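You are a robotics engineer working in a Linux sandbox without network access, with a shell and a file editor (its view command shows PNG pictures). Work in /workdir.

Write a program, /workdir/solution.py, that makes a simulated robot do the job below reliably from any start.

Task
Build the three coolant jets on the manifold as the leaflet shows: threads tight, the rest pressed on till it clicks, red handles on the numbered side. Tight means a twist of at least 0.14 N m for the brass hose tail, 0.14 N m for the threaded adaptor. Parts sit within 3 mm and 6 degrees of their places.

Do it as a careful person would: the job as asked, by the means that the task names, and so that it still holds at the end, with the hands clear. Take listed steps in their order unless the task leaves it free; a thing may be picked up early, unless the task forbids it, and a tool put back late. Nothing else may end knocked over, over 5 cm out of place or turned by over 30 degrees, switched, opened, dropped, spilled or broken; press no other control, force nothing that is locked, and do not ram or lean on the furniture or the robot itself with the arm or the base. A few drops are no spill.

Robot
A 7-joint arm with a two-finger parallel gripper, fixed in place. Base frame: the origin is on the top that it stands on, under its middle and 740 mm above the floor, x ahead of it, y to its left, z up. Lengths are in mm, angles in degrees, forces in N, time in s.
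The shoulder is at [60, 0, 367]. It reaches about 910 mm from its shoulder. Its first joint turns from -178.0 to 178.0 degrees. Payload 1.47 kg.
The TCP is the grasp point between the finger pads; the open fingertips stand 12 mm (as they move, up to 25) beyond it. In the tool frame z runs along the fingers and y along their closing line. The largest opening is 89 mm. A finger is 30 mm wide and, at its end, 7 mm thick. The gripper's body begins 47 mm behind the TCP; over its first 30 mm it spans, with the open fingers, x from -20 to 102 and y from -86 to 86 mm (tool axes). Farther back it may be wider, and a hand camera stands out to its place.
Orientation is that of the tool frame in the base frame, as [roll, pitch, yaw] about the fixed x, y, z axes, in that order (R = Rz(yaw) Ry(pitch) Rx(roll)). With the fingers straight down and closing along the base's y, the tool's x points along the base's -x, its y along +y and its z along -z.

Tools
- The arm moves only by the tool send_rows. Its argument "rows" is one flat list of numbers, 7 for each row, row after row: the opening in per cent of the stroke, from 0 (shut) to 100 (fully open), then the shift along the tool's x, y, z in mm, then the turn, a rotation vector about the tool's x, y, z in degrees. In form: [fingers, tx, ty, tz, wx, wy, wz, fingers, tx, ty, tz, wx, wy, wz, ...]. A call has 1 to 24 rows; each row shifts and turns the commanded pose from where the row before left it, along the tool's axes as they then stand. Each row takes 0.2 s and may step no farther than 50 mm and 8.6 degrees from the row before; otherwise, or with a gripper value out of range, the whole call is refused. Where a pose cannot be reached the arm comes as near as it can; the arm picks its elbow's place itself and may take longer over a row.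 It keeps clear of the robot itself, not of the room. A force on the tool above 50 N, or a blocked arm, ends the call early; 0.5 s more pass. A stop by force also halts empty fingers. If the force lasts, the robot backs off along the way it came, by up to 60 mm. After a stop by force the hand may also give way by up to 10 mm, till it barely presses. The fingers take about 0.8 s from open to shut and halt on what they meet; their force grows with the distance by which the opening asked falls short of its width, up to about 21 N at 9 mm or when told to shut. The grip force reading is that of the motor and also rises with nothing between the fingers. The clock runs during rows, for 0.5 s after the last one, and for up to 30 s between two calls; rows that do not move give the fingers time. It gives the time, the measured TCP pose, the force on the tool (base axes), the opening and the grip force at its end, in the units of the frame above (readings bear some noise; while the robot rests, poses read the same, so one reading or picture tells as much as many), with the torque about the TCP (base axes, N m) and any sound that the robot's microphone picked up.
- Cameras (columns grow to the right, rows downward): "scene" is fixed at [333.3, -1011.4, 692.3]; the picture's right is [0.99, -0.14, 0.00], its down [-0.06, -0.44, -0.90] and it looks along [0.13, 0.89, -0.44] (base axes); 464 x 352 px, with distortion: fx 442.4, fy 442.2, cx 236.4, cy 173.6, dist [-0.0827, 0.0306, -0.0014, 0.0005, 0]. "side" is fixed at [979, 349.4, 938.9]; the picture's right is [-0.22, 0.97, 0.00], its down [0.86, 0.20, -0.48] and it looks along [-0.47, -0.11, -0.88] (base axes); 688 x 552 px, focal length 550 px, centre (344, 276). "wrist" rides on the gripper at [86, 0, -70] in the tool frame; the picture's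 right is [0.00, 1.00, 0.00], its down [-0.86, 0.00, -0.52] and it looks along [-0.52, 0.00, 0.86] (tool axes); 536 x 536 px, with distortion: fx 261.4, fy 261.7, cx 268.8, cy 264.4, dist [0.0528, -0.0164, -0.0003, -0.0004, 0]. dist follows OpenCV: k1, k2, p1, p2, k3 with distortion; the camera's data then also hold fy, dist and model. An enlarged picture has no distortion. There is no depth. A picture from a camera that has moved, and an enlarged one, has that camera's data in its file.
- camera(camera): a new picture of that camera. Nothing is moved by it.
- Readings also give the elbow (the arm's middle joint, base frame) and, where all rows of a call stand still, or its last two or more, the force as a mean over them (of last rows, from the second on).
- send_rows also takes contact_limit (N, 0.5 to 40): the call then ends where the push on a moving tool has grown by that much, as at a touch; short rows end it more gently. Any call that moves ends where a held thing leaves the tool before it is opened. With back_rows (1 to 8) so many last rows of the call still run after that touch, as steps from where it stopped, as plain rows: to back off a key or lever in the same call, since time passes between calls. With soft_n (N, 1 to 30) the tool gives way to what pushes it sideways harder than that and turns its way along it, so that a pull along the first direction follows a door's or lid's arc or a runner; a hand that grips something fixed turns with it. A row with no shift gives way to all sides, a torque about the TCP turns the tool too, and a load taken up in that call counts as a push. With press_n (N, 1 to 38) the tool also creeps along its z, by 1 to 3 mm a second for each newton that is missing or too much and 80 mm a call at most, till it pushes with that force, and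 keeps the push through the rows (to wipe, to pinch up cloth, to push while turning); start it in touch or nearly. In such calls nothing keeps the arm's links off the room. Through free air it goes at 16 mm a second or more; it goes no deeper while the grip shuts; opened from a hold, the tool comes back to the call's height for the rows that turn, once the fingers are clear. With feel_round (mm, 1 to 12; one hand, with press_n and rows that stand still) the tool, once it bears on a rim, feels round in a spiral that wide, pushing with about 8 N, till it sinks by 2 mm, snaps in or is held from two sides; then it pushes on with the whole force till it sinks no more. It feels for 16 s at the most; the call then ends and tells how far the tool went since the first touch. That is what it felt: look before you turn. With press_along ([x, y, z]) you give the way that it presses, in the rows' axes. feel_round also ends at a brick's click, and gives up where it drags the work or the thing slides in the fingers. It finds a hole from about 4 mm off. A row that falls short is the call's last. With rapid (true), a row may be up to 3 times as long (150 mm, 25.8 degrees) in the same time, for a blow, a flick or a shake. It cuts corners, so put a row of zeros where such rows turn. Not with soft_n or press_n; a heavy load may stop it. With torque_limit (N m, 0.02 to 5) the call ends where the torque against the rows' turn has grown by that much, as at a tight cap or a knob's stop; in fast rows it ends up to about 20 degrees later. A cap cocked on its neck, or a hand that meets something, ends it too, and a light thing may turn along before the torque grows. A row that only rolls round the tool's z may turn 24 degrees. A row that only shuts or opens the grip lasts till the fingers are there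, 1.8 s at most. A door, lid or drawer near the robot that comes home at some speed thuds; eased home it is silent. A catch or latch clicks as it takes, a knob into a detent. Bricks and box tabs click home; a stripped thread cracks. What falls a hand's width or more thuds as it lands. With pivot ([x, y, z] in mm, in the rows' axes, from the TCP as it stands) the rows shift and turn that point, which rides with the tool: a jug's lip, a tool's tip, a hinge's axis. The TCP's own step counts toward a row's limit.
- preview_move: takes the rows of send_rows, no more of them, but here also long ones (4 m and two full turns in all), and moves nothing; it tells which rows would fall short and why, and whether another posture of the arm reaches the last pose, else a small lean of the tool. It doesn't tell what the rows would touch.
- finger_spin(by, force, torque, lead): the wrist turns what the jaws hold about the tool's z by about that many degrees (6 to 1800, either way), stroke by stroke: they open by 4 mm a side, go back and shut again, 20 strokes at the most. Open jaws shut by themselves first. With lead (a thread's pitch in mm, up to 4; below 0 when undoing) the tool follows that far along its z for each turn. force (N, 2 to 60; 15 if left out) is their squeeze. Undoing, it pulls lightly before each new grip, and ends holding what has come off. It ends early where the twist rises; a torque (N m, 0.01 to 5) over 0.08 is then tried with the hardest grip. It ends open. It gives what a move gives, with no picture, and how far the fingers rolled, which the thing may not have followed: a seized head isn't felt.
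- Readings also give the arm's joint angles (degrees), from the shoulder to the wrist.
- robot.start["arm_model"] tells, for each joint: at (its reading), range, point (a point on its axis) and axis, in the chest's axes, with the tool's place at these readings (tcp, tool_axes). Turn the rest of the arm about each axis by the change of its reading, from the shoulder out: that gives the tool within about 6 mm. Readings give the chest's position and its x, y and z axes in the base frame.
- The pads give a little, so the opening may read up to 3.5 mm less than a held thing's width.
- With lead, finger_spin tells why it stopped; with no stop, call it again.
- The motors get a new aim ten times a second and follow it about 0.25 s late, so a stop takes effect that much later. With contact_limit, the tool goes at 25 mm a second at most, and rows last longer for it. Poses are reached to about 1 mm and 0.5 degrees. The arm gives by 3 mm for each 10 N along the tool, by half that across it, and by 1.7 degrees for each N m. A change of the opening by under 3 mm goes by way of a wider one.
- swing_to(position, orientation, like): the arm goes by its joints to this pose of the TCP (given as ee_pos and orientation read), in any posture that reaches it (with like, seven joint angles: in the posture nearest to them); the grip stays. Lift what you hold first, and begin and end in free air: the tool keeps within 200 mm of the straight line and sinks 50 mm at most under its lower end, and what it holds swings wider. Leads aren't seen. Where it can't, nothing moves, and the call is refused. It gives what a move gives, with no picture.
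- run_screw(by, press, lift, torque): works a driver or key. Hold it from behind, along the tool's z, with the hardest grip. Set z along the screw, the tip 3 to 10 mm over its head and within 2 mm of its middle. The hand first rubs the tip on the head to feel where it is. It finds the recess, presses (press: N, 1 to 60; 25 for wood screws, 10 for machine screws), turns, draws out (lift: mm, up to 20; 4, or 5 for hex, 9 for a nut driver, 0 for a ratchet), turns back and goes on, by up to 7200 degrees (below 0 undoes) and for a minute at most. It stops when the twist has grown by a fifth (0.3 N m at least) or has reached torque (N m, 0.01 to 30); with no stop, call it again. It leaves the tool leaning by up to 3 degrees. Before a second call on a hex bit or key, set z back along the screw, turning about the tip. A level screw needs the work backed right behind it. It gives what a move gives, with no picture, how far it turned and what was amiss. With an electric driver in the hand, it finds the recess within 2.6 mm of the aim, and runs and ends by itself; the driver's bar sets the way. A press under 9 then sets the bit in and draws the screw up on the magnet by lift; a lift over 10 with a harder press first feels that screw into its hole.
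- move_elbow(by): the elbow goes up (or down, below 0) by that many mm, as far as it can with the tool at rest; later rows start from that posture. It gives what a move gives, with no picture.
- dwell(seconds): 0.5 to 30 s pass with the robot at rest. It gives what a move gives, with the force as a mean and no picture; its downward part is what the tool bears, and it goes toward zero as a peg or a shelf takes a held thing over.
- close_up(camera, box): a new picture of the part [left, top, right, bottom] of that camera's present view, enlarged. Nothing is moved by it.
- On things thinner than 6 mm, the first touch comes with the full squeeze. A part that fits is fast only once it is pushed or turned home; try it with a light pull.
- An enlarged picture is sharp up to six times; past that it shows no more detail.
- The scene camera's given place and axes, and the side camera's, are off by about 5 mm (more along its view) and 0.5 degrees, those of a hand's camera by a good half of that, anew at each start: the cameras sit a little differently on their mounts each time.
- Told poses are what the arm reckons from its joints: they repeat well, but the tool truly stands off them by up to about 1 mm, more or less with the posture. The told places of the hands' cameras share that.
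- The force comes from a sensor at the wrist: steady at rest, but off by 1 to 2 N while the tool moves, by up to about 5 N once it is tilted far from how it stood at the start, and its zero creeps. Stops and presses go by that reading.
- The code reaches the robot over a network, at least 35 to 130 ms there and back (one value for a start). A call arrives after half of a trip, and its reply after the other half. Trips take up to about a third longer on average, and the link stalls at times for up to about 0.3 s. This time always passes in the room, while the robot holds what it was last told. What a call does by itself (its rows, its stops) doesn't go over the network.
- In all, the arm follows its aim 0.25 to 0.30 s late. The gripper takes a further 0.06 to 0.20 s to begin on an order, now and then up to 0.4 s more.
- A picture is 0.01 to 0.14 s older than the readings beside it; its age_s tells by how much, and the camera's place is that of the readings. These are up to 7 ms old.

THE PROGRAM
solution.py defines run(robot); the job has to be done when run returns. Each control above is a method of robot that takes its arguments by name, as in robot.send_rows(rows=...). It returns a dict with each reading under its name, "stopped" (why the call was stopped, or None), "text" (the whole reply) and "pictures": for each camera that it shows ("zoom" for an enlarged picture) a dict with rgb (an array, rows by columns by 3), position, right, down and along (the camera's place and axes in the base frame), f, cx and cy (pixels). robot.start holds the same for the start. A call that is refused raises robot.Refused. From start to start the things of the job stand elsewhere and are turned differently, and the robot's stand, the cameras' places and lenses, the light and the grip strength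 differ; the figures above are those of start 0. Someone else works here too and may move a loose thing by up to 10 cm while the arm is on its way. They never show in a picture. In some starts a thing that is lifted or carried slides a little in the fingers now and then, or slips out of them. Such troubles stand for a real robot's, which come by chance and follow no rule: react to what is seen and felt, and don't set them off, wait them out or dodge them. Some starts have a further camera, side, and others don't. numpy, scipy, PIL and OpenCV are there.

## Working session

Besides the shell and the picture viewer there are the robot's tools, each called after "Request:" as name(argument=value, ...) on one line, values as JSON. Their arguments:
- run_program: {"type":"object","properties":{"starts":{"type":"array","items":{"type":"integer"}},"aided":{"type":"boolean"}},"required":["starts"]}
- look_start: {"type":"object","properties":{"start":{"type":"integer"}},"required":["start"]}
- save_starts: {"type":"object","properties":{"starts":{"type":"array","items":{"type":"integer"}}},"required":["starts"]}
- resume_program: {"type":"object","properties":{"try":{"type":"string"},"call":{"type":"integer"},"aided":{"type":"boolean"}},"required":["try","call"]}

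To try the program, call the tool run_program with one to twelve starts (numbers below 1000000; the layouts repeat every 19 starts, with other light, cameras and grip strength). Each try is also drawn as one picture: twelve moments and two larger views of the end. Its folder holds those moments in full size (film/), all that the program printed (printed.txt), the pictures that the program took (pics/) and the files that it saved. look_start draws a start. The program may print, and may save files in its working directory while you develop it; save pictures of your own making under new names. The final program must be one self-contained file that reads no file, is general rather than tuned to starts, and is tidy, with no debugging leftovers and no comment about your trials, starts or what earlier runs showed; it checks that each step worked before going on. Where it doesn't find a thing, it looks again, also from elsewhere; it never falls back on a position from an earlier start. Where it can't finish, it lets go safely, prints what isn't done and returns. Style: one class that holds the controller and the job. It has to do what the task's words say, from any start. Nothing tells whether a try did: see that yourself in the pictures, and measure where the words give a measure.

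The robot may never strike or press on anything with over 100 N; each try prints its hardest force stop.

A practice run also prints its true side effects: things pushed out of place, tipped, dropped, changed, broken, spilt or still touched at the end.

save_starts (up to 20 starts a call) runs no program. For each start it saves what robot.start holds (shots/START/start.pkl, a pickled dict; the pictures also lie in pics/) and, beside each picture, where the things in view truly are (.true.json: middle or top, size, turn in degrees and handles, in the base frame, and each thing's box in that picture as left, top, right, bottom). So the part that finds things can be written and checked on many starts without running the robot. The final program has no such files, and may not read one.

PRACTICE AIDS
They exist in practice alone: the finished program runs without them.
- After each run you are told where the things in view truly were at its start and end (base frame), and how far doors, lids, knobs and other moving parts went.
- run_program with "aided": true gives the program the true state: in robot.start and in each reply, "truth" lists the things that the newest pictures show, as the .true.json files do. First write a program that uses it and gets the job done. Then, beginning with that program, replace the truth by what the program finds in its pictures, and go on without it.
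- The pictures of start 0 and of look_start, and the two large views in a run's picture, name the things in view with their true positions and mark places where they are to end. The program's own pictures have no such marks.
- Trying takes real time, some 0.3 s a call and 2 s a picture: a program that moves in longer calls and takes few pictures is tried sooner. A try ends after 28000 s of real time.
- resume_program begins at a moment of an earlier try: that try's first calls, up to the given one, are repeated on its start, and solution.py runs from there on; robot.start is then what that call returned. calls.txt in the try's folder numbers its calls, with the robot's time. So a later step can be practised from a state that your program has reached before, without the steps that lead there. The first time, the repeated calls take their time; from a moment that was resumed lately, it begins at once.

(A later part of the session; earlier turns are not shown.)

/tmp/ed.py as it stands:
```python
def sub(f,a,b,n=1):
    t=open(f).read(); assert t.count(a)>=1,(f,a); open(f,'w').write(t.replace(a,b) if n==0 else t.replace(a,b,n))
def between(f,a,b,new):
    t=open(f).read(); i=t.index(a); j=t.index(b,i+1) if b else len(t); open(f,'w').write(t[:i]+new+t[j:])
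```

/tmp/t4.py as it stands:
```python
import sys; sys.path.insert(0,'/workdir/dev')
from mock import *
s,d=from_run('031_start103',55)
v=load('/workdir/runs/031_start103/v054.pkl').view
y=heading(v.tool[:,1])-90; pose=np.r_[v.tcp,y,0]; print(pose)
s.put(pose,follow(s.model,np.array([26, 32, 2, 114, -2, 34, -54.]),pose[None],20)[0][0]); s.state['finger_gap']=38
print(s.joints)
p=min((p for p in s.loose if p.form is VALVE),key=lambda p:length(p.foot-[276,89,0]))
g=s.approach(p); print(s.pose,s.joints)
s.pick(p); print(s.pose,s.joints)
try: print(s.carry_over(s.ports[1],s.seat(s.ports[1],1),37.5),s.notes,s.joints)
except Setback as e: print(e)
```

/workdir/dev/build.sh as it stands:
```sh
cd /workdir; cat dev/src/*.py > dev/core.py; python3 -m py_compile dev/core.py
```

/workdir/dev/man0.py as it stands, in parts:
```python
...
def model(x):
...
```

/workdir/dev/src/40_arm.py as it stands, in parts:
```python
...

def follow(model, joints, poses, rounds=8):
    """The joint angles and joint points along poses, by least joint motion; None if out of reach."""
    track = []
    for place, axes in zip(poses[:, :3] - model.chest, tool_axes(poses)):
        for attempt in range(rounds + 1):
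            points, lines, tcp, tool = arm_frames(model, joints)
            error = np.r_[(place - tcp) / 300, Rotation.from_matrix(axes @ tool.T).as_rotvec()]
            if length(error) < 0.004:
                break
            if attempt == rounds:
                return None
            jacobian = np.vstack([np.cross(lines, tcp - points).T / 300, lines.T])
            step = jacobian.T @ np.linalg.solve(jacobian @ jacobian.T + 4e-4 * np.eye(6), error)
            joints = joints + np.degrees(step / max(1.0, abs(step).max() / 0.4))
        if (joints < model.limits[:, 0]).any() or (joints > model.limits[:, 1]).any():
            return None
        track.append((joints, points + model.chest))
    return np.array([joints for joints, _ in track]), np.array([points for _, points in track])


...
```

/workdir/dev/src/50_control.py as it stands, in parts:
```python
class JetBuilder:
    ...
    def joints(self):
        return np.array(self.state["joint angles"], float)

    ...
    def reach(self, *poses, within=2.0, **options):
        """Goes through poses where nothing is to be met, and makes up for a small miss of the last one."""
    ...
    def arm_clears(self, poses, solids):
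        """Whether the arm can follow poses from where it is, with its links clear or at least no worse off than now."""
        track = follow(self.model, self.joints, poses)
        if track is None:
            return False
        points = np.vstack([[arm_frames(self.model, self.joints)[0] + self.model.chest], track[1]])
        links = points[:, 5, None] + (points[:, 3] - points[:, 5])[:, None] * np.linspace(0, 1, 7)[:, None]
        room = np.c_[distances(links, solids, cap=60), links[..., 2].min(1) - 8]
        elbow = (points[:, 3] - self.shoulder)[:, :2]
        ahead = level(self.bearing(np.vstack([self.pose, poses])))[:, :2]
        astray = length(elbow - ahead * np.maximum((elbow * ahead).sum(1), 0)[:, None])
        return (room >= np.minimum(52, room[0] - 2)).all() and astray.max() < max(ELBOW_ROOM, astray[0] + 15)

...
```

```bash
cd /workdir/dev; cat > /tmp/e8.py <<'EOF'
import sys; sys.path.insert(0,'/tmp')
from ed import *
f='/workdir/dev/src/40_arm.py'
sub(f,'''def follow(model, joints, poses, rounds=8):
    """The joint angles and joint points along poses, by least joint motion; None if out of reach."""
    track = []
''','''def follow(model, joints, poses, rounds=8, slack=0.0):
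    """The joint angles and joint points along poses, by least joint motion; None if out of reach."""
    track, (low, high) = [], model.limits.T
''')
sub(f,"        if (joints < model.limits[:, 0]).any() or (joints > model.limits[:, 1]).any():","        if (joints < low - slack).any() or (joints > high + slack).any():")
f='/workdir/dev/src/50_control.py'
sub(f,'''        track = follow(self.model, self.joints, poses)
        if track is None:
            return False
''','''        near_stop = abs(self.joints[:, None] - self.model.limits).min(1) < 4
        track = follow(self.model, self.joints, poses, slack=4.0 * near_stop)
        if track is None:
            return False
''')
EOF
python3 /tmp/e8.py; sh build.sh;  python3 /tmp/t4.py; grep -h "held v" ../runs/03*/log.txt | sed 's/.*J \[//; s/\].*//' | awk -F, '{print $4}' | sort -n | tail -5
```

```text
[ 529.7  247.3  113.  -210.1    0. ]
[ 47.7  32.3 -20.7 113.7  18.2  37.1  45.4]
[276.2  88.3 102.8 132.1   0. ] [ 48.6 -10.6 -34.8 175.4 -24.6  14.6  86. ]
[276.2  88.3 102.8 132.1   0. ] [ 15.6  -9.6   8.9 176.2   6.4  13.4  66. ]
135.05958804412543 ['POSTURE', 'POSTURE', 'POSTURE'] [ 12.3   9.8   9.  143.7  -3.5  26.6  69.3]
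 168
 168
 171
 171
 173
```

Request:
run_program(starts=[109,110,111,112,113,114,115,119,120,122,126,127], aided=true)

```text
start 109: the program ran to its end; ended at 1964 s after 721 calls; force stops 0; side effects: jet short on the floor; picture: runs/032_start109/film.png
truly, at the start (base frame, mm): brass hose tail middle [253.0, -147.0, 23.0], turned 119.0 degrees; threaded adaptor middle [275.0, -310.0, 18.0], turned 104.0 degrees; threaded adaptor middle [653.0, -339.0, 18.0], turned 4.0 degrees; threaded adaptor middle [188.0, -299.0, 18.0], turned 124.0 degrees; coolant valve middle [151.0, -208.0, 25.0], turned 173.0 degrees; coolant valve middle [435.0, -104.0, 25.0], turned -68.0 degrees; coolant valve middle [49.0, -214.0, 25.0], turned -68.0 degrees; long grey hose piece middle [328.0, -152.0, 26.0], turned 76.0 degrees; long grey hose piece middle [255.0, -371.0, 26.0], turned -142.0 degrees; long grey hose piece middle [105.0, -284.0, 26.0], turned -38.0 degrees; short green hose piece middle [784.0, -125.0, 16.0], turned 89.0 degrees; short green hose piece middle [523.0, -369.0, 16.0], turned 153.0 degrees; short green hose piece middle [721.0, -250.0, 16.0], turned 159.0 degrees; yellow nozzle middle [383.0, -88.0, 19.0], turned -77.0 degrees; yellow nozzle middle [757.0, -190.0, 19.0], turned -129.0 degrees; yellow nozzle middle [627.0, -107.0, 19.0], turned 83.0 degrees
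truly, at the end (base frame, mm): brass hose tail middle [340.0, -200.0, 49.0], turned -170.0 degrees; threaded adaptor middle [410.0, -200.0, 44.0], turned 126.0 degrees; threaded adaptor middle [480.0, -200.0, 44.0], turned 67.0 degrees; threaded adaptor middle [550.0, -200.0, 44.0], turned -111.0 degrees; coolant valve middle [480.0, -205.0, 76.0], turned 1.0 degrees; coolant valve middle [410.0, -204.0, 76.0], turned 1.0 degrees; coolant valve middle [550.0, -205.0, 76.0], turned 0.0 degrees; long grey hose piece middle [410.0, -200.0, 116.0], turned 67.0 degrees; long grey hose piece middle [480.0, -200.0, 116.0], turned -172.0 degrees; long grey hose piece middle [550.0, -200.0, 116.0], turned 142.0 degrees; short green hose piece middle [572.0, -426.0, -728.0], turned -22.0 degrees; short green hose piece middle [410.0, -200.0, 147.0], turned 92.0 degrees; short green hose piece middle [480.0, -200.0, 147.0], turned 99.0 degrees; yellow nozzle middle [383.0, -88.0, 19.0], turned -77.0 degrees; yellow nozzle middle [757.0, -190.0, 19.0], turned -129.0 degrees; yellow nozzle middle [627.0, -107.0, 19.0], turned 83.0 degrees
Not done: the short green hose piece at port 3, and all that follows.

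start 110: the program ran to its end; ended at 1242 s after 603 calls; force stops 0; side effects: none; picture: runs/032_start110/film.png
truly, at the start (base frame, mm): brass hose tail middle [169.0, -255.0, 23.0], turned 34.0 degrees; threaded adaptor middle [525.0, -134.0, 24.0], turned -111.0 degrees; threaded adaptor middle [492.0, 7.0, 18.0], turned -164.0 degrees; threaded adaptor middle [738.0, -164.0, 18.0], turned -178.0 degrees; coolant valve middle [413.0, 17.0, 25.0], turned -106.0 degrees; coolant valve middle [341.0, -11.0, 25.0], turned -99.0 degrees; coolant valve middle [193.0, -198.0, 25.0], turned -53.0 degrees; long grey hose piece middle [280.0, -236.0, 26.0], turned 139.0 degrees; long grey hose piece middle [184.0, -111.0, 26.0], turned 1.0 degrees; long grey hose piece middle [491.0, -261.0, 26.0], turned -155.0 degrees; short green hose piece middle [681.0, -183.0, 16.0], turned -79.0 degrees; short green hose piece middle [582.0, -277.0, 16.0], turned -71.0 degrees; short green hose piece middle [685.0, -241.0, 16.0], turned -105.0 degrees; yellow nozzle middle [834.0, -248.0, 19.0], turned -109.0 degrees; yellow nozzle middle [686.0, -105.0, 19.0], turned 25.0 degrees; yellow nozzle middle [819.0, 50.0, 19.0], turned 4.0 degrees
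truly, at the end (base frame, mm): brass hose tail middle [340.0, -100.0, 49.0], turned 143.0 degrees; threaded adaptor middle [480.0, -100.0, 44.0], turned -158.0 degrees; threaded adaptor middle [410.0, -100.0, 44.0], turned -97.0 degrees; threaded adaptor middle [550.0, -100.0, 44.0], turned -98.0 degrees; coolant valve middle [480.0, -105.0, 76.0], turned 0.0 degrees; coolant valve middle [410.0, -104.0, 76.0], turned 1.0 degrees; coolant valve middle [550.0, -105.0, 76.0], turned 0.0 degrees; long grey hose piece middle [480.0, -100.0, 116.0], turned 94.0 degrees; long grey hose piece middle [550.0, -100.0, 116.0], turned -36.0 degrees; long grey hose piece middle [410.0, -100.0, 116.0], turned 145.0 degrees; short green hose piece middle [480.0, -100.0, 147.0], turned -138.0 degrees; short green hose piece middle [410.0, -100.0, 147.0], turned -130.0 degrees; short green hose piece middle [550.0, -100.0, 147.0], turned -164.0 degrees; yellow nozzle middle [550.0, -100.0, 171.0], turned -169.0 degrees; yellow nozzle middle [410.0, -100.0, 171.0], turned -51.0 degrees; yellow nozzle middle [480.0, -100.0, 171.0], turned -88.0 degrees
The three jets are built.

start 111: the program ran to its end; ended at 1292 s after 618 calls; force stops 0; side effects: none; picture: runs/032_start111/film.png
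truly, at the start (base frame, mm): brass hose tail middle [463.0, -84.0, 23.0], turned 109.0 degrees; threaded adaptor middle [385.0, -131.0, 18.0], turned 113.0 degrees; threaded adaptor middle [661.0, -286.0, 18.0], turned 107.0 degrees; threaded adaptor middle [249.0, -197.0, 18.0], turned -31.0 degrees; coolant valve middle [535.0, -383.0, 25.0], turned 68.0 degrees; coolant valve middle [163.0, -197.0, 25.0], turned -65.0 degrees; coolant valve middle [41.0, -313.0, 25.0], turned 113.0 degrees; long grey hose piece middle [549.0, -100.0, 26.0], turned -99.0 degrees; long grey hose piece middle [301.0, -362.0, 26.0], turned 154.0 degrees; long grey hose piece middle [64.0, -218.0, 26.0], turned -165.0 degrees; short green hose piece middle [418.0, -361.0, 16.0], turned -71.0 degrees; short green hose piece middle [605.0, -142.0, 16.0], turned -53.0 degrees; short green hose piece middle [701.0, -363.0, 16.0], turned 26.0 degrees; yellow nozzle middle [699.0, -119.0, 19.0], turned 94.0 degrees; yellow nozzle middle [754.0, -353.0, 19.0], turned -39.0 degrees; yellow nozzle middle [815.0, -82.0, 19.0], turned 18.0 degrees
truly, at the end (base frame, mm): brass hose tail middle [340.0, -200.0, 49.0], turned -171.0 degrees; threaded adaptor middle [410.0, -200.0, 44.0], turned -110.0 degrees; threaded adaptor middle [480.0, -200.0, 44.0], turned -171.0 degrees; threaded adaptor middle [550.0, -200.0, 44.0], turned 9.0 degrees; coolant valve middle [410.0, -204.0, 76.0], turned -1.0 degrees; coolant valve middle [480.0, -205.0, 76.0], turned -1.0 degrees; coolant valve middle [550.0, -205.0, 76.0], turned 0.0 degrees; long grey hose piece middle [410.0, -200.0, 116.0], turned -174.0 degrees; long grey hose piece middle [480.0, -200.0, 116.0], turned 124.0 degrees; long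 grey hose piece middle [550.0, -200.0, 116.0], turned -166.0 degrees; short green hose piece middle [410.0, -200.0, 147.0], turned -100.0 degrees; short green hose piece middle [480.0, -200.0, 147.0], turned -53.0 degrees; short green hose piece middle [550.0, -200.0, 147.0], turned -51.0 degrees; yellow nozzle middle [410.0, -200.0, 172.0], turned 19.0 degrees; yellow nozzle middle [480.0, -200.0, 171.0], turned -95.0 degrees; yellow nozzle middle [550.0, -200.0, 171.0], turned -80.0 degrees
The three jets are built.

start 112: the program ran to its end; ended at 1290 s after 659 calls; force stops 0; side effects: none; picture: runs/032_start112/film.png
truly, at the start (base frame, mm): brass hose tail middle [343.0, -183.0, 23.0], turned 84.0 degrees; threaded adaptor middle [728.0, -72.0, 18.0], turned -4.0 degrees; threaded adaptor middle [498.0, -182.0, 18.0], turned 106.0 degrees; threaded adaptor middle [405.0, -172.0, 18.0], turned 40.0 degrees; coolant valve middle [272.0, -167.0, 25.0], turned -80.0 degrees; coolant valve middle [207.0, -91.0, 25.0], turned -55.0 degrees; coolant valve middle [191.0, 120.0, 25.0], turned 7.0 degrees; long grey hose piece middle [215.0, 16.0, 26.0], turned -42.0 degrees; long grey hose piece middle [271.0, -25.0, 26.0], turned -157.0 degrees; long grey hose piece middle [129.0, -174.0, 26.0], turned -16.0 degrees; short green hose piece middle [776.0, -175.0, 16.0], turned -102.0 degrees; short green hose piece middle [506.0, 99.0, 16.0], turned -81.0 degrees; short green hose piece middle [821.0, 34.0, 16.0], turned -2.0 degrees; yellow nozzle middle [649.0, -52.0, 19.0], turned 152.0 degrees; yellow nozzle middle [647.0, 3.0, 19.0], turned 161.0 degrees; yellow nozzle middle [649.0, -108.0, 19.0], turned 43.0 degrees
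truly, at the end (base frame, mm): brass hose tail middle [340.0, 0.0, 49.0], turned 155.0 degrees; threaded adaptor middle [550.0, 0.0, 44.0], turned 37.0 degrees; threaded adaptor middle [480.0, 0.0, 44.0], turned 156.0 degrees; threaded adaptor middle [410.0, 0.0, 44.0], turned 97.0 degrees; coolant valve middle [410.0, -4.0, 76.0], turned 0.0 degrees; coolant valve middle [480.0, -5.0, 76.0], turned -2.0 degrees; coolant valve middle [550.0, -5.0, 76.0], turned -1.0 degrees; long grey hose piece middle [410.0, 0.0, 116.0], turned -148.0 degrees; long grey hose piece middle [480.0, 0.0, 116.0], turned 133.0 degrees; long grey hose piece middle [550.0, 0.0, 116.0], turned -26.0 degrees; short green hose piece middle [550.0, 0.0, 147.0], turned 161.0 degrees; short green hose piece middle [410.0, 0.0, 147.0], turned 174.0 degrees; short green hose piece middle [480.0, 0.0, 147.0], turned -86.0 degrees; yellow nozzle middle [410.0, 0.0, 170.0], turned 107.0 degrees; yellow nozzle middle [550.0, 0.0, 171.0], turned 71.0 degrees; yellow nozzle middle [480.0, 0.0, 172.0], turned -32.0 degrees
The three jets are built.

start 113: the program ran to its end; ended at 1332 s after 619 calls; force stops 0; side effects: none; picture: runs/032_start113/film.png
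truly, at the start (base frame, mm): brass hose tail middle [303.0, 233.0, 23.0], turned -19.0 degrees; threaded adaptor middle [346.0, 198.0, 18.0], turned -132.0 degrees; threaded adaptor middle [671.0, 224.0, 18.0], turned 160.0 degrees; threaded adaptor middle [778.0, 417.0, 18.0], turned -178.0 degrees; coolant valve middle [413.0, -13.0, 25.0], turned -161.0 degrees; coolant valve middle [210.0, 107.0, 25.0], turned 68.0 degrees; coolant valve middle [183.0, -161.0, 25.0], turned -149.0 degrees; long grey hose piece middle [326.0, -10.0, 26.0], turned 82.0 degrees; long grey hose piece middle [201.0, 0.0, 26.0], turned 113.0 degrees; long grey hose piece middle [252.0, 154.0, 26.0], turned -160.0 degrees; short green hose piece middle [631.0, 578.0, 16.0], turned -153.0 degrees; short green hose piece middle [634.0, 188.0, 16.0], turned 76.0 degrees; short green hose piece middle [572.0, 104.0, 16.0], turned -132.0 degrees; yellow nozzle middle [551.0, 496.0, 19.0], turned -50.0 degrees; yellow nozzle middle [578.0, 360.0, 19.0], turned 11.0 degrees; yellow nozzle middle [637.0, 274.0, 19.0], turned 51.0 degrees
truly, at the end (base frame, mm): brass hose tail middle [346.0, 134.0, 49.0], turned 69.0 degrees; threaded adaptor middle [396.0, 184.0, 44.0], turned 9.0 degrees; threaded adaptor middle [445.0, 233.0, 44.0], turned -113.0 degrees; threaded adaptor middle [495.0, 283.0, 44.0], turned -111.0 degrees; coolant valve middle [399.0, 181.0, 76.0], turned 45.0 degrees; coolant valve middle [448.0, 230.0, 76.0], turned 45.0 degrees; coolant valve middle [498.0, 280.0, 76.0], turned 45.0 degrees; long grey hose piece middle [445.0, 233.0, 116.0], turned 37.0 degrees; long grey hose piece middle [495.0, 283.0, 116.0], turned 64.0 degrees; long grey hose piece middle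 [396.0, 184.0, 116.0], turned 124.0 degrees; short green hose piece middle [495.0, 283.0, 147.0], turned 84.0 degrees; short green hose piece middle [445.0, 233.0, 147.0], turned 17.0 degrees; short green hose piece middle [396.0, 184.0, 147.0], turned -177.0 degrees; yellow nozzle middle [495.0, 283.0, 170.0], turned -140.0 degrees; yellow nozzle middle [396.0, 184.0, 171.0], turned -65.0 degrees; yellow nozzle middle [445.0, 233.0, 171.0], turned -9.0 degrees
The three jets are built.

start 114: the program ran to its end; ended at 1346 s after 645 calls; force stops 0; side effects: none; picture: runs/032_start114/film.png
truly, at the start (base frame, mm): brass hose tail middle [272.0, 298.0, 23.0], turned -43.0 degrees; threaded adaptor middle [488.0, 112.0, 18.0], turned 27.0 degrees; threaded adaptor middle [224.0, -17.0, 18.0], turned 42.0 degrees; threaded adaptor middle [722.0, 423.0, 18.0], turned -60.0 degrees; coolant valve middle [372.0, 303.0, 25.0], turned 23.0 degrees; coolant valve middle [243.0, 76.0, 25.0], turned 172.0 degrees; coolant valve middle [357.0, 38.0, 25.0], turned 20.0 degrees; long grey hose piece middle [248.0, 228.0, 26.0], turned -33.0 degrees; long grey hose piece middle [164.0, -104.0, 26.0], turned -154.0 degrees; long grey hose piece middle [282.0, 21.0, 26.0], turned -132.0 degrees; short green hose piece middle [564.0, 328.0, 16.0], turned 102.0 degrees; short green hose piece middle [585.0, 448.0, 16.0], turned -13.0 degrees; short green hose piece middle [547.0, 551.0, 16.0], turned 122.0 degrees; yellow nozzle middle [506.0, 402.0, 19.0], turned 159.0 degrees; yellow nozzle middle [646.0, 463.0, 19.0], turned -15.0 degrees; yellow nozzle middle [671.0, 292.0, 19.0], turned 113.0 degrees
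truly, at the end (base frame, mm): brass hose tail middle [311.0, 170.0, 49.0], turned -47.0 degrees; threaded adaptor middle [361.0, 219.0, 44.0], turned 135.0 degrees; threaded adaptor middle [410.0, 269.0, 44.0], turned 135.0 degrees; threaded adaptor middle [460.0, 318.0, 44.0], turned 16.0 degrees; coolant valve middle [463.0, 315.0, 76.0], turned 45.0 degrees; coolant valve middle [413.0, 266.0, 76.0], turned 45.0 degrees; coolant valve middle [364.0, 216.0, 76.0], turned 44.0 degrees; long grey hose piece middle [361.0, 219.0, 116.0], turned -138.0 degrees; long grey hose piece middle [460.0, 318.0, 116.0], turned 171.0 degrees; long grey hose piece middle [410.0, 269.0, 116.0], turned 70.0 degrees; short green hose piece middle [361.0, 219.0, 147.0], turned 27.0 degrees; short green hose piece middle [410.0, 269.0, 147.0], turned -88.0 degrees; short green hose piece middle [460.0, 318.0, 147.0], turned 34.0 degrees; yellow nozzle middle [361.0, 219.0, 171.0], turned 84.0 degrees; yellow nozzle middle [459.0, 318.0, 172.0], turned -81.0 degrees; yellow nozzle middle [410.0, 269.0, 171.0], turned 53.0 degrees
The three jets are built.

start 115: the program ran to its end; ended at 1255 s after 605 calls; force stops 0; side effects: none; picture: runs/032_start115/film.png
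truly, at the start (base frame, mm): brass hose tail middle [337.0, -35.0, 23.0], turned 7.0 degrees; threaded adaptor middle [604.0, 75.0, 18.0], turned 88.0 degrees; threaded adaptor middle [341.0, 76.0, 24.0], turned 0.0 degrees; threaded adaptor middle [706.0, 326.0, 18.0], turned -155.0 degrees; coolant valve middle [371.0, 260.0, 25.0], turned -90.0 degrees; coolant valve middle [261.0, 33.0, 25.0], turned 167.0 degrees; coolant valve middle [228.0, -179.0, 25.0], turned -124.0 degrees; long grey hose piece middle [382.0, 25.0, 26.0], turned -51.0 degrees; long grey hose piece middle [390.0, -58.0, 26.0], turned -69.0 degrees; long grey hose piece middle [439.0, -20.0, 26.0], turned -83.0 degrees; short green hose piece middle [653.0, 282.0, 16.0], turned 22.0 degrees; short green hose piece middle [411.0, 215.0, 16.0], turned 166.0 degrees; short green hose piece middle [492.0, 381.0, 16.0], turned 18.0 degrees; yellow nozzle middle [632.0, 205.0, 19.0], turned -168.0 degrees; yellow nozzle middle [755.0, 228.0, 19.0], turned 12.0 degrees; yellow nozzle middle [556.0, 450.0, 19.0], turned 88.0 degrees
truly, at the end (base frame, mm): brass hose tail middle [382.0, 99.0, 49.0], turned 122.0 degrees; threaded adaptor middle [481.0, 198.0, 44.0], turned 180.0 degrees; threaded adaptor middle [431.0, 149.0, 44.0], turned 45.0 degrees; threaded adaptor middle [530.0, 248.0, 44.0], turned -119.0 degrees; coolant valve middle [434.0, 146.0, 76.0], turned 46.0 degrees; coolant valve middle [484.0, 195.0, 76.0], turned 44.0 degrees; coolant valve middle [533.0, 245.0, 76.0], turned 46.0 degrees; long grey hose piece middle [431.0, 149.0, 116.0], turned -141.0 degrees; long grey hose piece middle [530.0, 248.0, 116.0], turned -99.0 degrees; long grey hose piece middle [481.0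, 198.0, 116.0], turned -113.0 degrees; short green hose piece middle [530.0, 248.0, 147.0], turned -52.0 degrees; short green hose piece middle [431.0, 149.0, 147.0], turned 90.0 degrees; short green hose piece middle [481.0, 198.0, 147.0], turned -57.0 degrees; yellow nozzle middle [431.0, 149.0, 170.0], turned 117.0 degrees; yellow nozzle middle [530.0, 248.0, 171.0], turned -44.0 degrees; yellow nozzle middle [481.0, 198.0, 171.0], turned 13.0 degrees
The three jets are built.

start 119: the program ran to its end; ended at 1301 s after 621 calls; force stops 0; side effects: none; picture: runs/032_start119/film.png
truly, at the start (base frame, mm): brass hose tail middle [209.0, -180.0, 23.0], turned -61.0 degrees; threaded adaptor middle [456.0, -126.0, 18.0], turned -99.0 degrees; threaded adaptor middle [764.0, -131.0, 18.0], turned -49.0 degrees; threaded adaptor middle [517.0, -120.0, 18.0], turned -158.0 degrees; coolant valve middle [120.0, -300.0, 25.0], turned 4.0 degrees; coolant valve middle [145.0, -183.0, 25.0], turned -72.0 degrees; coolant valve middle [281.0, -364.0, 25.0], turned -84.0 degrees; long grey hose piece middle [399.0, -369.0, 26.0], turned 138.0 degrees; long grey hose piece middle [218.0, -383.0, 26.0], turned 172.0 degrees; long grey hose piece middle [335.0, -108.0, 26.0], turned -152.0 degrees; short green hose piece middle [862.0, -149.0, 16.0], turned 73.0 degrees; short green hose piece middle [635.0, -239.0, 16.0], turned -8.0 degrees; short green hose piece middle [702.0, -354.0, 16.0], turned 18.0 degrees; yellow nozzle middle [732.0, -267.0, 19.0], turned -140.0 degrees; yellow nozzle middle [528.0, -372.0, 19.0], turned 160.0 degrees; yellow nozzle middle [585.0, -108.0, 19.0], turned -171.0 degrees
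truly, at the end (base frame, mm): brass hose tail middle [340.0, -200.0, 49.0], turned 12.0 degrees; threaded adaptor middle [410.0, -200.0, 44.0], turned -50.0 degrees; threaded adaptor middle [550.0, -200.0, 44.0], turned 13.0 degrees; threaded adaptor middle [480.0, -200.0, 44.0], turned -108.0 degrees; coolant valve middle [550.0, -205.0, 76.0], turned -1.0 degrees; coolant valve middle [480.0, -205.0, 76.0], turned 0.0 degrees; coolant valve middle [410.0, -204.0, 76.0], turned 0.0 degrees; long grey hose piece middle [480.0, -200.0, 116.0], turned 93.0 degrees; long grey hose piece middle [550.0, -200.0, 116.0], turned 157.0 degrees; long grey hose piece middle [410.0, -200.0, 116.0], turned 148.0 degrees; short green hose piece middle [550.0, -200.0, 147.0], turned 1.0 degrees; short green hose piece middle [410.0, -200.0, 147.0], turned -68.0 degrees; short green hose piece middle [480.0, -200.0, 147.0], turned -42.0 degrees; yellow nozzle middle [550.0, -200.0, 171.0], turned 157.0 degrees; yellow nozzle middle [480.0, -200.0, 171.0], turned 115.0 degrees; yellow nozzle middle [410.0, -200.0, 170.0], turned 114.0 degrees
The three jets are built.

start 120: the program ran to its end; ended at 1208 s after 627 calls; force stops 0; side effects: none; picture: runs/032_start120/film.png
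truly, at the start (base frame, mm): brass hose tail middle [381.0, -21.0, 23.0], turned 2.0 degrees; threaded adaptor middle [271.0, -12.0, 18.0], turned 109.0 degrees; threaded adaptor middle [466.0, -150.0, 18.0], turned 128.0 degrees; threaded adaptor middle [281.0, -195.0, 18.0], turned -168.0 degrees; coolant valve middle [508.0, -17.0, 25.0], turned -92.0 degrees; coolant valve middle [137.0, -143.0, 25.0], turned -118.0 degrees; coolant valve middle [215.0, -223.0, 25.0], turned 20.0 degrees; long grey hose piece middle [389.0, -274.0, 26.0], turned 149.0 degrees; long grey hose piece middle [119.0, -213.0, 26.0], turned -147.0 degrees; long grey hose piece middle [217.0, -144.0, 26.0], turned 51.0 degrees; short green hose piece middle [338.0, -256.0, 16.0], turned -101.0 degrees; short green hose piece middle [663.0, -78.0, 16.0], turned 52.0 degrees; short green hose piece middle [834.0, -251.0, 16.0], turned 70.0 degrees; yellow nozzle middle [701.0, -171.0, 19.0], turned 180.0 degrees; yellow nozzle middle [603.0, -259.0, 19.0], turned -174.0 degrees; yellow nozzle middle [834.0, -78.0, 19.0], turned 148.0 degrees
truly, at the end (base frame, mm): brass hose tail middle [340.0, -100.0, 49.0], turned 83.0 degrees; threaded adaptor middle [550.0, -100.0, 44.0], turned 143.0 degrees; threaded adaptor middle [410.0, -100.0, 44.0], turned -96.0 degrees; threaded adaptor middle [480.0, -100.0, 44.0], turned -99.0 degrees; coolant valve middle [410.0, -104.0, 76.0], turned -1.0 degrees; coolant valve middle [550.0, -105.0, 76.0], turned 1.0 degrees; coolant valve middle [480.0, -105.0, 76.0], turned -1.0 degrees; long grey hose piece middle [410.0, -100.0, 116.0], turned 103.0 degrees; long grey hose piece middle [550.0, -100.0, 116.0], turned -159.0 degrees; long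 grey hose piece middle [480.0, -100.0, 116.0], turned -10.0 degrees; short green hose piece middle [410.0, -100.0, 147.0], turned -116.0 degrees; short green hose piece middle [480.0, -100.0, 147.0], turned -23.0 degrees; short green hose piece middle [550.0, -100.0, 147.0], turned 4.0 degrees; yellow nozzle middle [480.0, -100.0, 171.0], turned 104.0 degrees; yellow nozzle middle [410.0, -100.0, 171.0], turned 126.0 degrees; yellow nozzle middle [550.0, -100.0, 172.0], turned 66.0 degrees
The three jets are built.

start 122: the program ran to its end; ended at 1333 s after 623 calls; force stops 0; side effects: none; picture: runs/032_start122/film.png
truly, at the start (base frame, mm): brass hose tail middle [605.0, 307.0, 12.0], turned 133.0 degrees; threaded adaptor middle [692.0, 223.0, 18.0], turned 27.0 degrees; threaded adaptor middle [645.0, 335.0, 18.0], turned -32.0 degrees; threaded adaptor middle [621.0, 217.0, 18.0], turned 165.0 degrees; coolant valve middle [583.0, 54.0, 25.0], turned 37.0 degrees; coolant valve middle [518.0, 7.0, 25.0], turned -106.0 degrees; coolant valve middle [280.0, 85.0, 25.0], turned 42.0 degrees; long grey hose piece middle [373.0, -70.0, 26.0], turned -136.0 degrees; long grey hose piece middle [381.0, -128.0, 26.0], turned -138.0 degrees; long grey hose piece middle [373.0, 3.0, 26.0], turned -66.0 degrees; short green hose piece middle [386.0, 184.0, 16.0], turned -128.0 degrees; short green hose piece middle [696.0, 401.0, 16.0], turned 69.0 degrees; short green hose piece middle [422.0, 308.0, 16.0], turned -76.0 degrees; yellow nozzle middle [484.0, 375.0, 19.0], turned -92.0 degrees; yellow nozzle middle [744.0, 299.0, 19.0], turned -138.0 degrees; yellow nozzle middle [806.0, 278.0, 19.0], turned 147.0 degrees
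truly, at the end (base frame, mm): brass hose tail middle [382.0, 99.0, 49.0], turned -59.0 degrees; threaded adaptor middle [481.0, 198.0, 44.0], turned 121.0 degrees; threaded adaptor middle [530.0, 248.0, 44.0], turned 62.0 degrees; threaded adaptor middle [431.0, 149.0, 44.0], turned -178.0 degrees; coolant valve middle [484.0, 195.0, 76.0], turned 45.0 degrees; coolant valve middle [533.0, 245.0, 76.0], turned 45.0 degrees; coolant valve middle [434.0, 146.0, 76.0], turned 46.0 degrees; long grey hose piece middle [481.0, 198.0, 116.0], turned -151.0 degrees; long grey hose piece middle [530.0, 248.0, 116.0], turned -153.0 degrees; long grey hose piece middle [431.0, 149.0, 116.0], turned -111.0 degrees; short green hose piece middle [431.0, 149.0, 147.0], turned -163.0 degrees; short green hose piece middle [530.0, 248.0, 147.0], turned -4.0 degrees; short green hose piece middle [481.0, 198.0, 147.0], turned -152.0 degrees; yellow nozzle middle [431.0, 149.0, 171.0], turned -166.0 degrees; yellow nozzle middle [481.0, 198.0, 171.0], turned 170.0 degrees; yellow nozzle middle [530.0, 248.0, 171.0], turned 63.0 degrees
The three jets are built.

start 126: the program ran to its end; ended at 1172 s after 461 calls; force stops 0; side effects: none; picture: runs/032_start126/film.png
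truly, at the start (base frame, mm): brass hose tail middle [518.0, 160.0, 23.0], turned 59.0 degrees; threaded adaptor middle [598.0, 241.0, 18.0], turned -107.0 degrees; threaded adaptor middle [470.0, 284.0, 24.0], turned -133.0 degrees; threaded adaptor middle [246.0, 35.0, 18.0], turned -176.0 degrees; coolant valve middle [157.0, 109.0, 25.0], turned -33.0 degrees; coolant valve middle [303.0, -45.0, 25.0], turned 125.0 degrees; coolant valve middle [201.0, 182.0, 25.0], turned 111.0 degrees; long grey hose piece middle [150.0, -140.0, 26.0], turned -17.0 degrees; long grey hose piece middle [216.0, -62.0, 26.0], turned 31.0 degrees; long grey hose piece middle [341.0, -7.0, 26.0], turned -71.0 degrees; short green hose piece middle [534.0, 258.0, 16.0], turned -46.0 degrees; short green hose piece middle [420.0, 523.0, 16.0], turned 20.0 degrees; short green hose piece middle [717.0, 391.0, 16.0], turned -12.0 degrees; yellow nozzle middle [619.0, 331.0, 19.0], turned -71.0 degrees; yellow nozzle middle [445.0, 46.0, 19.0], turned 65.0 degrees; yellow nozzle middle [529.0, 348.0, 19.0], turned -145.0 degrees
truly, at the end (base frame, mm): brass hose tail middle [276.0, 134.0, 49.0], turned -167.0 degrees; threaded adaptor middle [424.0, 283.0, 44.0], turned -47.0 degrees; threaded adaptor middle [375.0, 233.0, 44.0], turned -49.0 degrees; threaded adaptor middle [325.0, 184.0, 44.0], turned -46.0 degrees; coolant valve middle [328.0, 181.0, 76.0], turned 45.0 degrees; coolant valve middle [378.0, 230.0, 76.0], turned 45.0 degrees; coolant valve middle [427.0, 280.0, 76.0], turned 45.0 degrees; long grey hose piece middle [150.0, -140.0, 26.0], turned -17.0 degrees; long grey hose piece middle [375.0, 233.0, 116.0], turned 10.0 degrees; long grey hose piece middle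 [325.0, 184.0, 116.0], turned -115.0 degrees; short green hose piece middle [534.0, 258.0, 16.0], turned -46.0 degrees; short green hose piece middle [420.0, 523.0, 16.0], turned 20.0 degrees; short green hose piece middle [717.0, 391.0, 16.0], turned -12.0 degrees; yellow nozzle middle [619.0, 331.0, 19.0], turned -71.0 degrees; yellow nozzle middle [445.0, 46.0, 19.0], turned 65.0 degrees; yellow nozzle middle [529.0, 348.0, 19.0], turned -145.0 degrees
Not done: the long grey hose piece at port 3, and all that follows.

start 127: the program ran to its end; ended at 1405 s after 646 calls; force stops 0; side effects: none; picture: runs/032_start127/film.png
truly, at the start (base frame, mm): brass hose tail middle [75.0, -287.0, 23.0], turned 81.0 degrees; threaded adaptor middle [123.0, -358.0, 18.0], turned 61.0 degrees; threaded adaptor middle [96.0, -427.0, 18.0], turned 42.0 degrees; threaded adaptor middle [113.0, -219.0, 18.0], turned -2.0 degrees; coolant valve middle [355.0, -709.0, 25.0], turned 174.0 degrees; coolant valve middle [236.0, -567.0, 25.0], turned 134.0 degrees; coolant valve middle [192.0, -674.0, 25.0], turned -138.0 degrees; long grey hose piece middle [306.0, -212.0, 26.0], turned 11.0 degrees; long grey hose piece middle [164.0, -590.0, 26.0], turned 86.0 degrees; long grey hose piece middle [373.0, -526.0, 26.0], turned 37.0 degrees; short green hose piece middle [169.0, -56.0, 16.0], turned -28.0 degrees; short green hose piece middle [263.0, -93.0, 16.0], turned 22.0 degrees; short green hose piece middle [389.0, -131.0, 16.0], turned -97.0 degrees; yellow nozzle middle [153.0, 45.0, 19.0], turned -142.0 degrees; yellow nozzle middle [334.0, -89.0, 19.0], turned -79.0 degrees; yellow nozzle middle [236.0, -21.0, 19.0], turned 34.0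 degrees
truly, at the end (base frame, mm): brass hose tail middle [200.0, -460.0, 49.0], turned 148.0 degrees; threaded adaptor middle [200.0, -390.0, 44.0], turned 150.0 degrees; threaded adaptor middle [200.0, -320.0, 44.0], turned 148.0 degrees; threaded adaptor middle [200.0, -250.0, 44.0], turned 31.0 degrees; coolant valve middle [204.0, -250.0, 76.0], turned 91.0 degrees; coolant valve middle [204.0, -390.0, 76.0], turned 89.0 degrees; coolant valve middle [204.0, -320.0, 76.0], turned 89.0 degrees; long grey hose piece middle [200.0, -320.0, 116.0], turned 41.0 degrees; long grey hose piece middle [200.0, -390.0, 116.0], turned 161.0 degrees; long grey hose piece middle [200.0, -250.0, 116.0], turned 96.0 degrees; short green hose piece middle [200.0, -320.0, 147.0], turned 10.0 degrees; short green hose piece middle [200.0, -390.0, 147.0], turned 32.0 degrees; short green hose piece middle [200.0, -250.0, 147.0], turned -81.0 degrees; yellow nozzle middle [200.0, -250.0, 172.0], turned -133.0 degrees; yellow nozzle middle [200.0, -390.0, 172.0], turned -65.0 degrees; yellow nozzle middle [200.0, -320.0, 172.0], turned 29.0 degrees
The three jets are built.
```

```bash
cd /workdir; cat > dev/sum.sh <<'EOF'
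for d in /workdir/runs/$1_*; do echo "--- $(basename $d) $(tail -1 $d/log.txt | cut -c1-12)"; grep -E "^>>>|pop|push False|crack|thud|preview|tighten False" $d/log.txt | cut -c1-150 | grep -v "jets are built" | sed 's/>>> Trying again, as//'; done
EOF
sh dev/sum.sh 032; tail -22 runs/032_start109/log.txt | cut -c1-200
```

```text
--- 032_start109 real 3579.46
 the fingers did not close on the threaded adaptor.
   #486 send_r [552.2, -197.0, 194.4] [0.6, 0.6, 0.2] 0.0 ['heard: thud', 'stopped in row 20: the held thing left the tool']
 the short green hose piece slipped out of the fingers.
 the short green hose piece did not stay in its place.
   #528 send_r [606.5, -309.8, 106.1] [-1.1, 1.1, -1.7] 0.0 ['heard: thud, thud, thud', 'stopped in row 10: the held thing left the tool']
 the short green hose piece slipped out of the fingers.
>>> Not done: the short green hose piece at port 3, and all that follows.
--- 032_start110 real 2593.73
 a coolant valve is no longer where it was.
--- 032_start111 real 2758.90
--- 032_start112 real 2444.73
 the brass hose tail slipped out of the fingers.
--- 032_start113 real 2835.63
--- 032_start114 real 2706.38
 a brass hose tail is no longer where it was.
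--- 032_start115 real 2633.89
 a short green hose piece is no longer where it was.
--- 032_start119 real 2764.01
--- 032_start120 real 2308.87
--- 032_start122 real 2879.88
--- 032_start126 real 2690.66
 no way was found to take a long grey hose piece.
 no way was found to take a long grey hose piece.
 no way was found to take a long grey hose piece.
 no way was found to take a long grey hose piece.
 no way was found to take a long grey hose piece.
 no way was found to take a long grey hose piece.
 no way was found to take a long grey hose piece.
 no way was found to take a long grey hose piece.
 no way was found to take a long grey hose piece.
 no way was found to take a long grey hose piece.
 no way was found to take a long grey hose piece.
 no way was found to take a long grey hose piece.
>>> Not done: the long grey hose piece at port 3, and all that follows.
--- 032_start127 real 2728.19
 a threaded adaptor is no longer where it was.
   preview: would fall short: row 4, 5 (row 4: the arm would meet the robot's body; short by 7.0 mm and 0.0 degrees; another posture of the arm reache
   preview: would fall short: row 4, 5 (row 4: the arm would meet the robot's body; short by 8.0 mm and 0.0 degrees; another posture of the arm reache
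   preview: would fall short: row 2 (row 2: the arm would meet the robot's body; short by 10.0 mm and 0.0 degrees; no clear posture reaches the last p
   preview: would fall short: row 4 (row 4: the arm would meet the robot's body; short by 10.0 mm and 0.0 degrees; no clear posture reaches the last p
 the hand was stopped: stopped in row 3: the arm was blocked (arm near the robot's body); the commanded pose is now the measured o
 pick v59 #469 [ 784.3 -125.1    0. ] 0.82 err [ 0.3 -0.1  0. ] yaw 0/89.0 tilt 0.0/0 | pose [165.  12.] gt 12 RELAY gap 25.2 foot [-12.3  -0.   27.5]
 held v60 0.79 moved [ 0.5  0.1 -0.8] J [-13, 47, 7, 93, -10, 28, 6] err [ 0.6 -0.2  1. ] yaw 9/99.0 tilt 0.6/0
   #474 send_r [711.1, -75.1, 29.6] [-0.1, 0.6, 1.3] 24.8 ['TOUCH']
 put #476 [705.3 -74.5   0. ]
 pick v61 #484 [704.4 -74.2   0. ] 0.82 err [-0.6  0.8  0. ] yaw 0/99.0 tilt 0.0/0 | pose [180.   0.] gt 0 direct gap 25.6 foot [-0.4  0.1 26.5]
   #486 send_r [552.2, -197.0, 194.4] [0.6, 0.6, 0.2] 0.0 ['heard: thud', 'stopped in row 20: the held thing left the tool']
>>> Trying again, as the short green hose piece slipped out of the fingers.
 top v63 #493 False
>>> Trying again, as the short green hose piece did not stay in its place.
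    swing_to [-21.  12.  -1. 106.   1.  62.  -4.] -> [-27. -21.  -1. 139.  -0.  53.   0.] [8.8, 25.0, 659.0] t 1152.6
search v64..64 loose 4 lacking []
 pick v65 #509 [672.1 -36.   13.5] 0.76 err [-0.4  0.  -0.1] yaw -129/41.0 tilt 95.7/98 | pose [131.1   5.7] gt -90 RELAY gap 26.0 foot [ 4.8 -0.  17.7]
 held v66 0.64 moved [-0.7 -0.   0.1] J [-3, 51, -3, 83, -5, 43, 65] err [-0.5 -0.  -0.5] yaw -144/22.0 tilt 97.0/100
 put #516 [711.1 -88.9  14.4]
 pick v67 #525 [710.7 -90.3  13.7] 0.82 err [-0.2  0.4 -0.4] yaw -145/22.0 tilt 97.6/98 | pose [291.8  -7.6] gt 90.0 RELAY gap 26.0 foot [-16.9  -0.   22.1]
   #528 send_r [606.5, -309.8, 106.1] [-1.1, 1.1, -1.7] 0.0 ['heard: thud, thud, thud', 'stopped in row 10: the held thing left the tool']
>>> Trying again, as the short green hose piece slipped out of the fingers.
    swing_to [ -72.   58.   41.   65.   30.   85. -111.] -> [-27. -21.  -0. 139.  -0.  52.   0.] [8.1, 25.9, 659.0] t 1239.5
search v69..95 loose 3 lacking ['short green hose piece']
search v96..125 loose 3 lacking ['short green hose piece']
>>> Not done: the short green hose piece at port 3, and all that follows.
real 3579.4659354686737 sim 1964.2
```

```bash
cd /workdir; grep -n "search" runs/032_start126/log.txt; tail -8 runs/032_start126/log.txt | cut -c1-200
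```

```text
3:search v7..12 loose 16 lacking []
58:search v39..40 loose 10 lacking []
87:search v54..53 loose 8 lacking []
89:search v55..54 loose 8 lacking []
91:search v56..55 loose 8 lacking []
94:search v56..55 loose 8 lacking []
96:search v57..56 loose 8 lacking []
98:search v58..57 loose 8 lacking []
101:search v58..57 loose 8 lacking []
103:search v59..58 loose 8 lacking []
105:search v60..59 loose 8 lacking []
108:search v60..59 loose 8 lacking []
110:search v61..60 loose 8 lacking []
>>> Trying again, as no way was found to take a long grey hose piece.
    swing_to [ 36. -25.   0. 146.   0.  46.  -0.] -> [ 36. -21.   0. 139.   0.  52.  -0.] [13.1, -34.1, 659.0] t 1150.2
search v60..59 loose 8 lacking []
>>> Trying again, as no way was found to take a long grey hose piece.
search v61..60 loose 8 lacking []
>>> Trying again, as no way was found to take a long grey hose piece.
>>> Not done: the long grey hose piece at port 3, and all that follows.
real 2690.661577939987 sim 1172.4
```

```bash
cd /workdir; ls; ls dev dev/src; wc -l dev/src/*
```

```text
__pycache__
dev
m1.png
m2.png
m3.png
pics
runs
shots
solution.py
start0
dev:
__pycache__
build.sh
coarse.py
core.py
lib.py
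man0.pkl
man0.py
mans.pkl
mc.py
mock.py
mont.py
rect.py
sol_dev.py
sol_inj.py
src
sum.sh
t_a.py
t_b.py
t_c.py
t_d.py
t_e.py
t_f.py
t_g.py
t_h.py
t_i.py
t_j.py
t_k.py
t_l.py
t_m.py
t_n.py
t_o.py
t_outline.py
t_p.py
t_q.py
t_r.py
t_s.py
t_v.py
t_w.py
t_x.py
t_y.py
t_z.py
tl.py
wrap.py
xp.py

dev/src:
10_head.py
20_shapes.py
30_vision.py
35_parts.py
40_arm.py
50_control.py
60_survey.py
65_map.py
70_job.py
99_run.py
   89 dev/src/10_head.py
  122 dev/src/20_shapes.py
  184 dev/src/30_vision.py
  155 dev/src/35_parts.py
  210 dev/src/40_arm.py
  303 dev/src/50_control.py
  116 dev/src/60_survey.py
  123 dev/src/65_map.py
  485 dev/src/70_job.py
    3 dev/src/99_run.py
 1790 total
```

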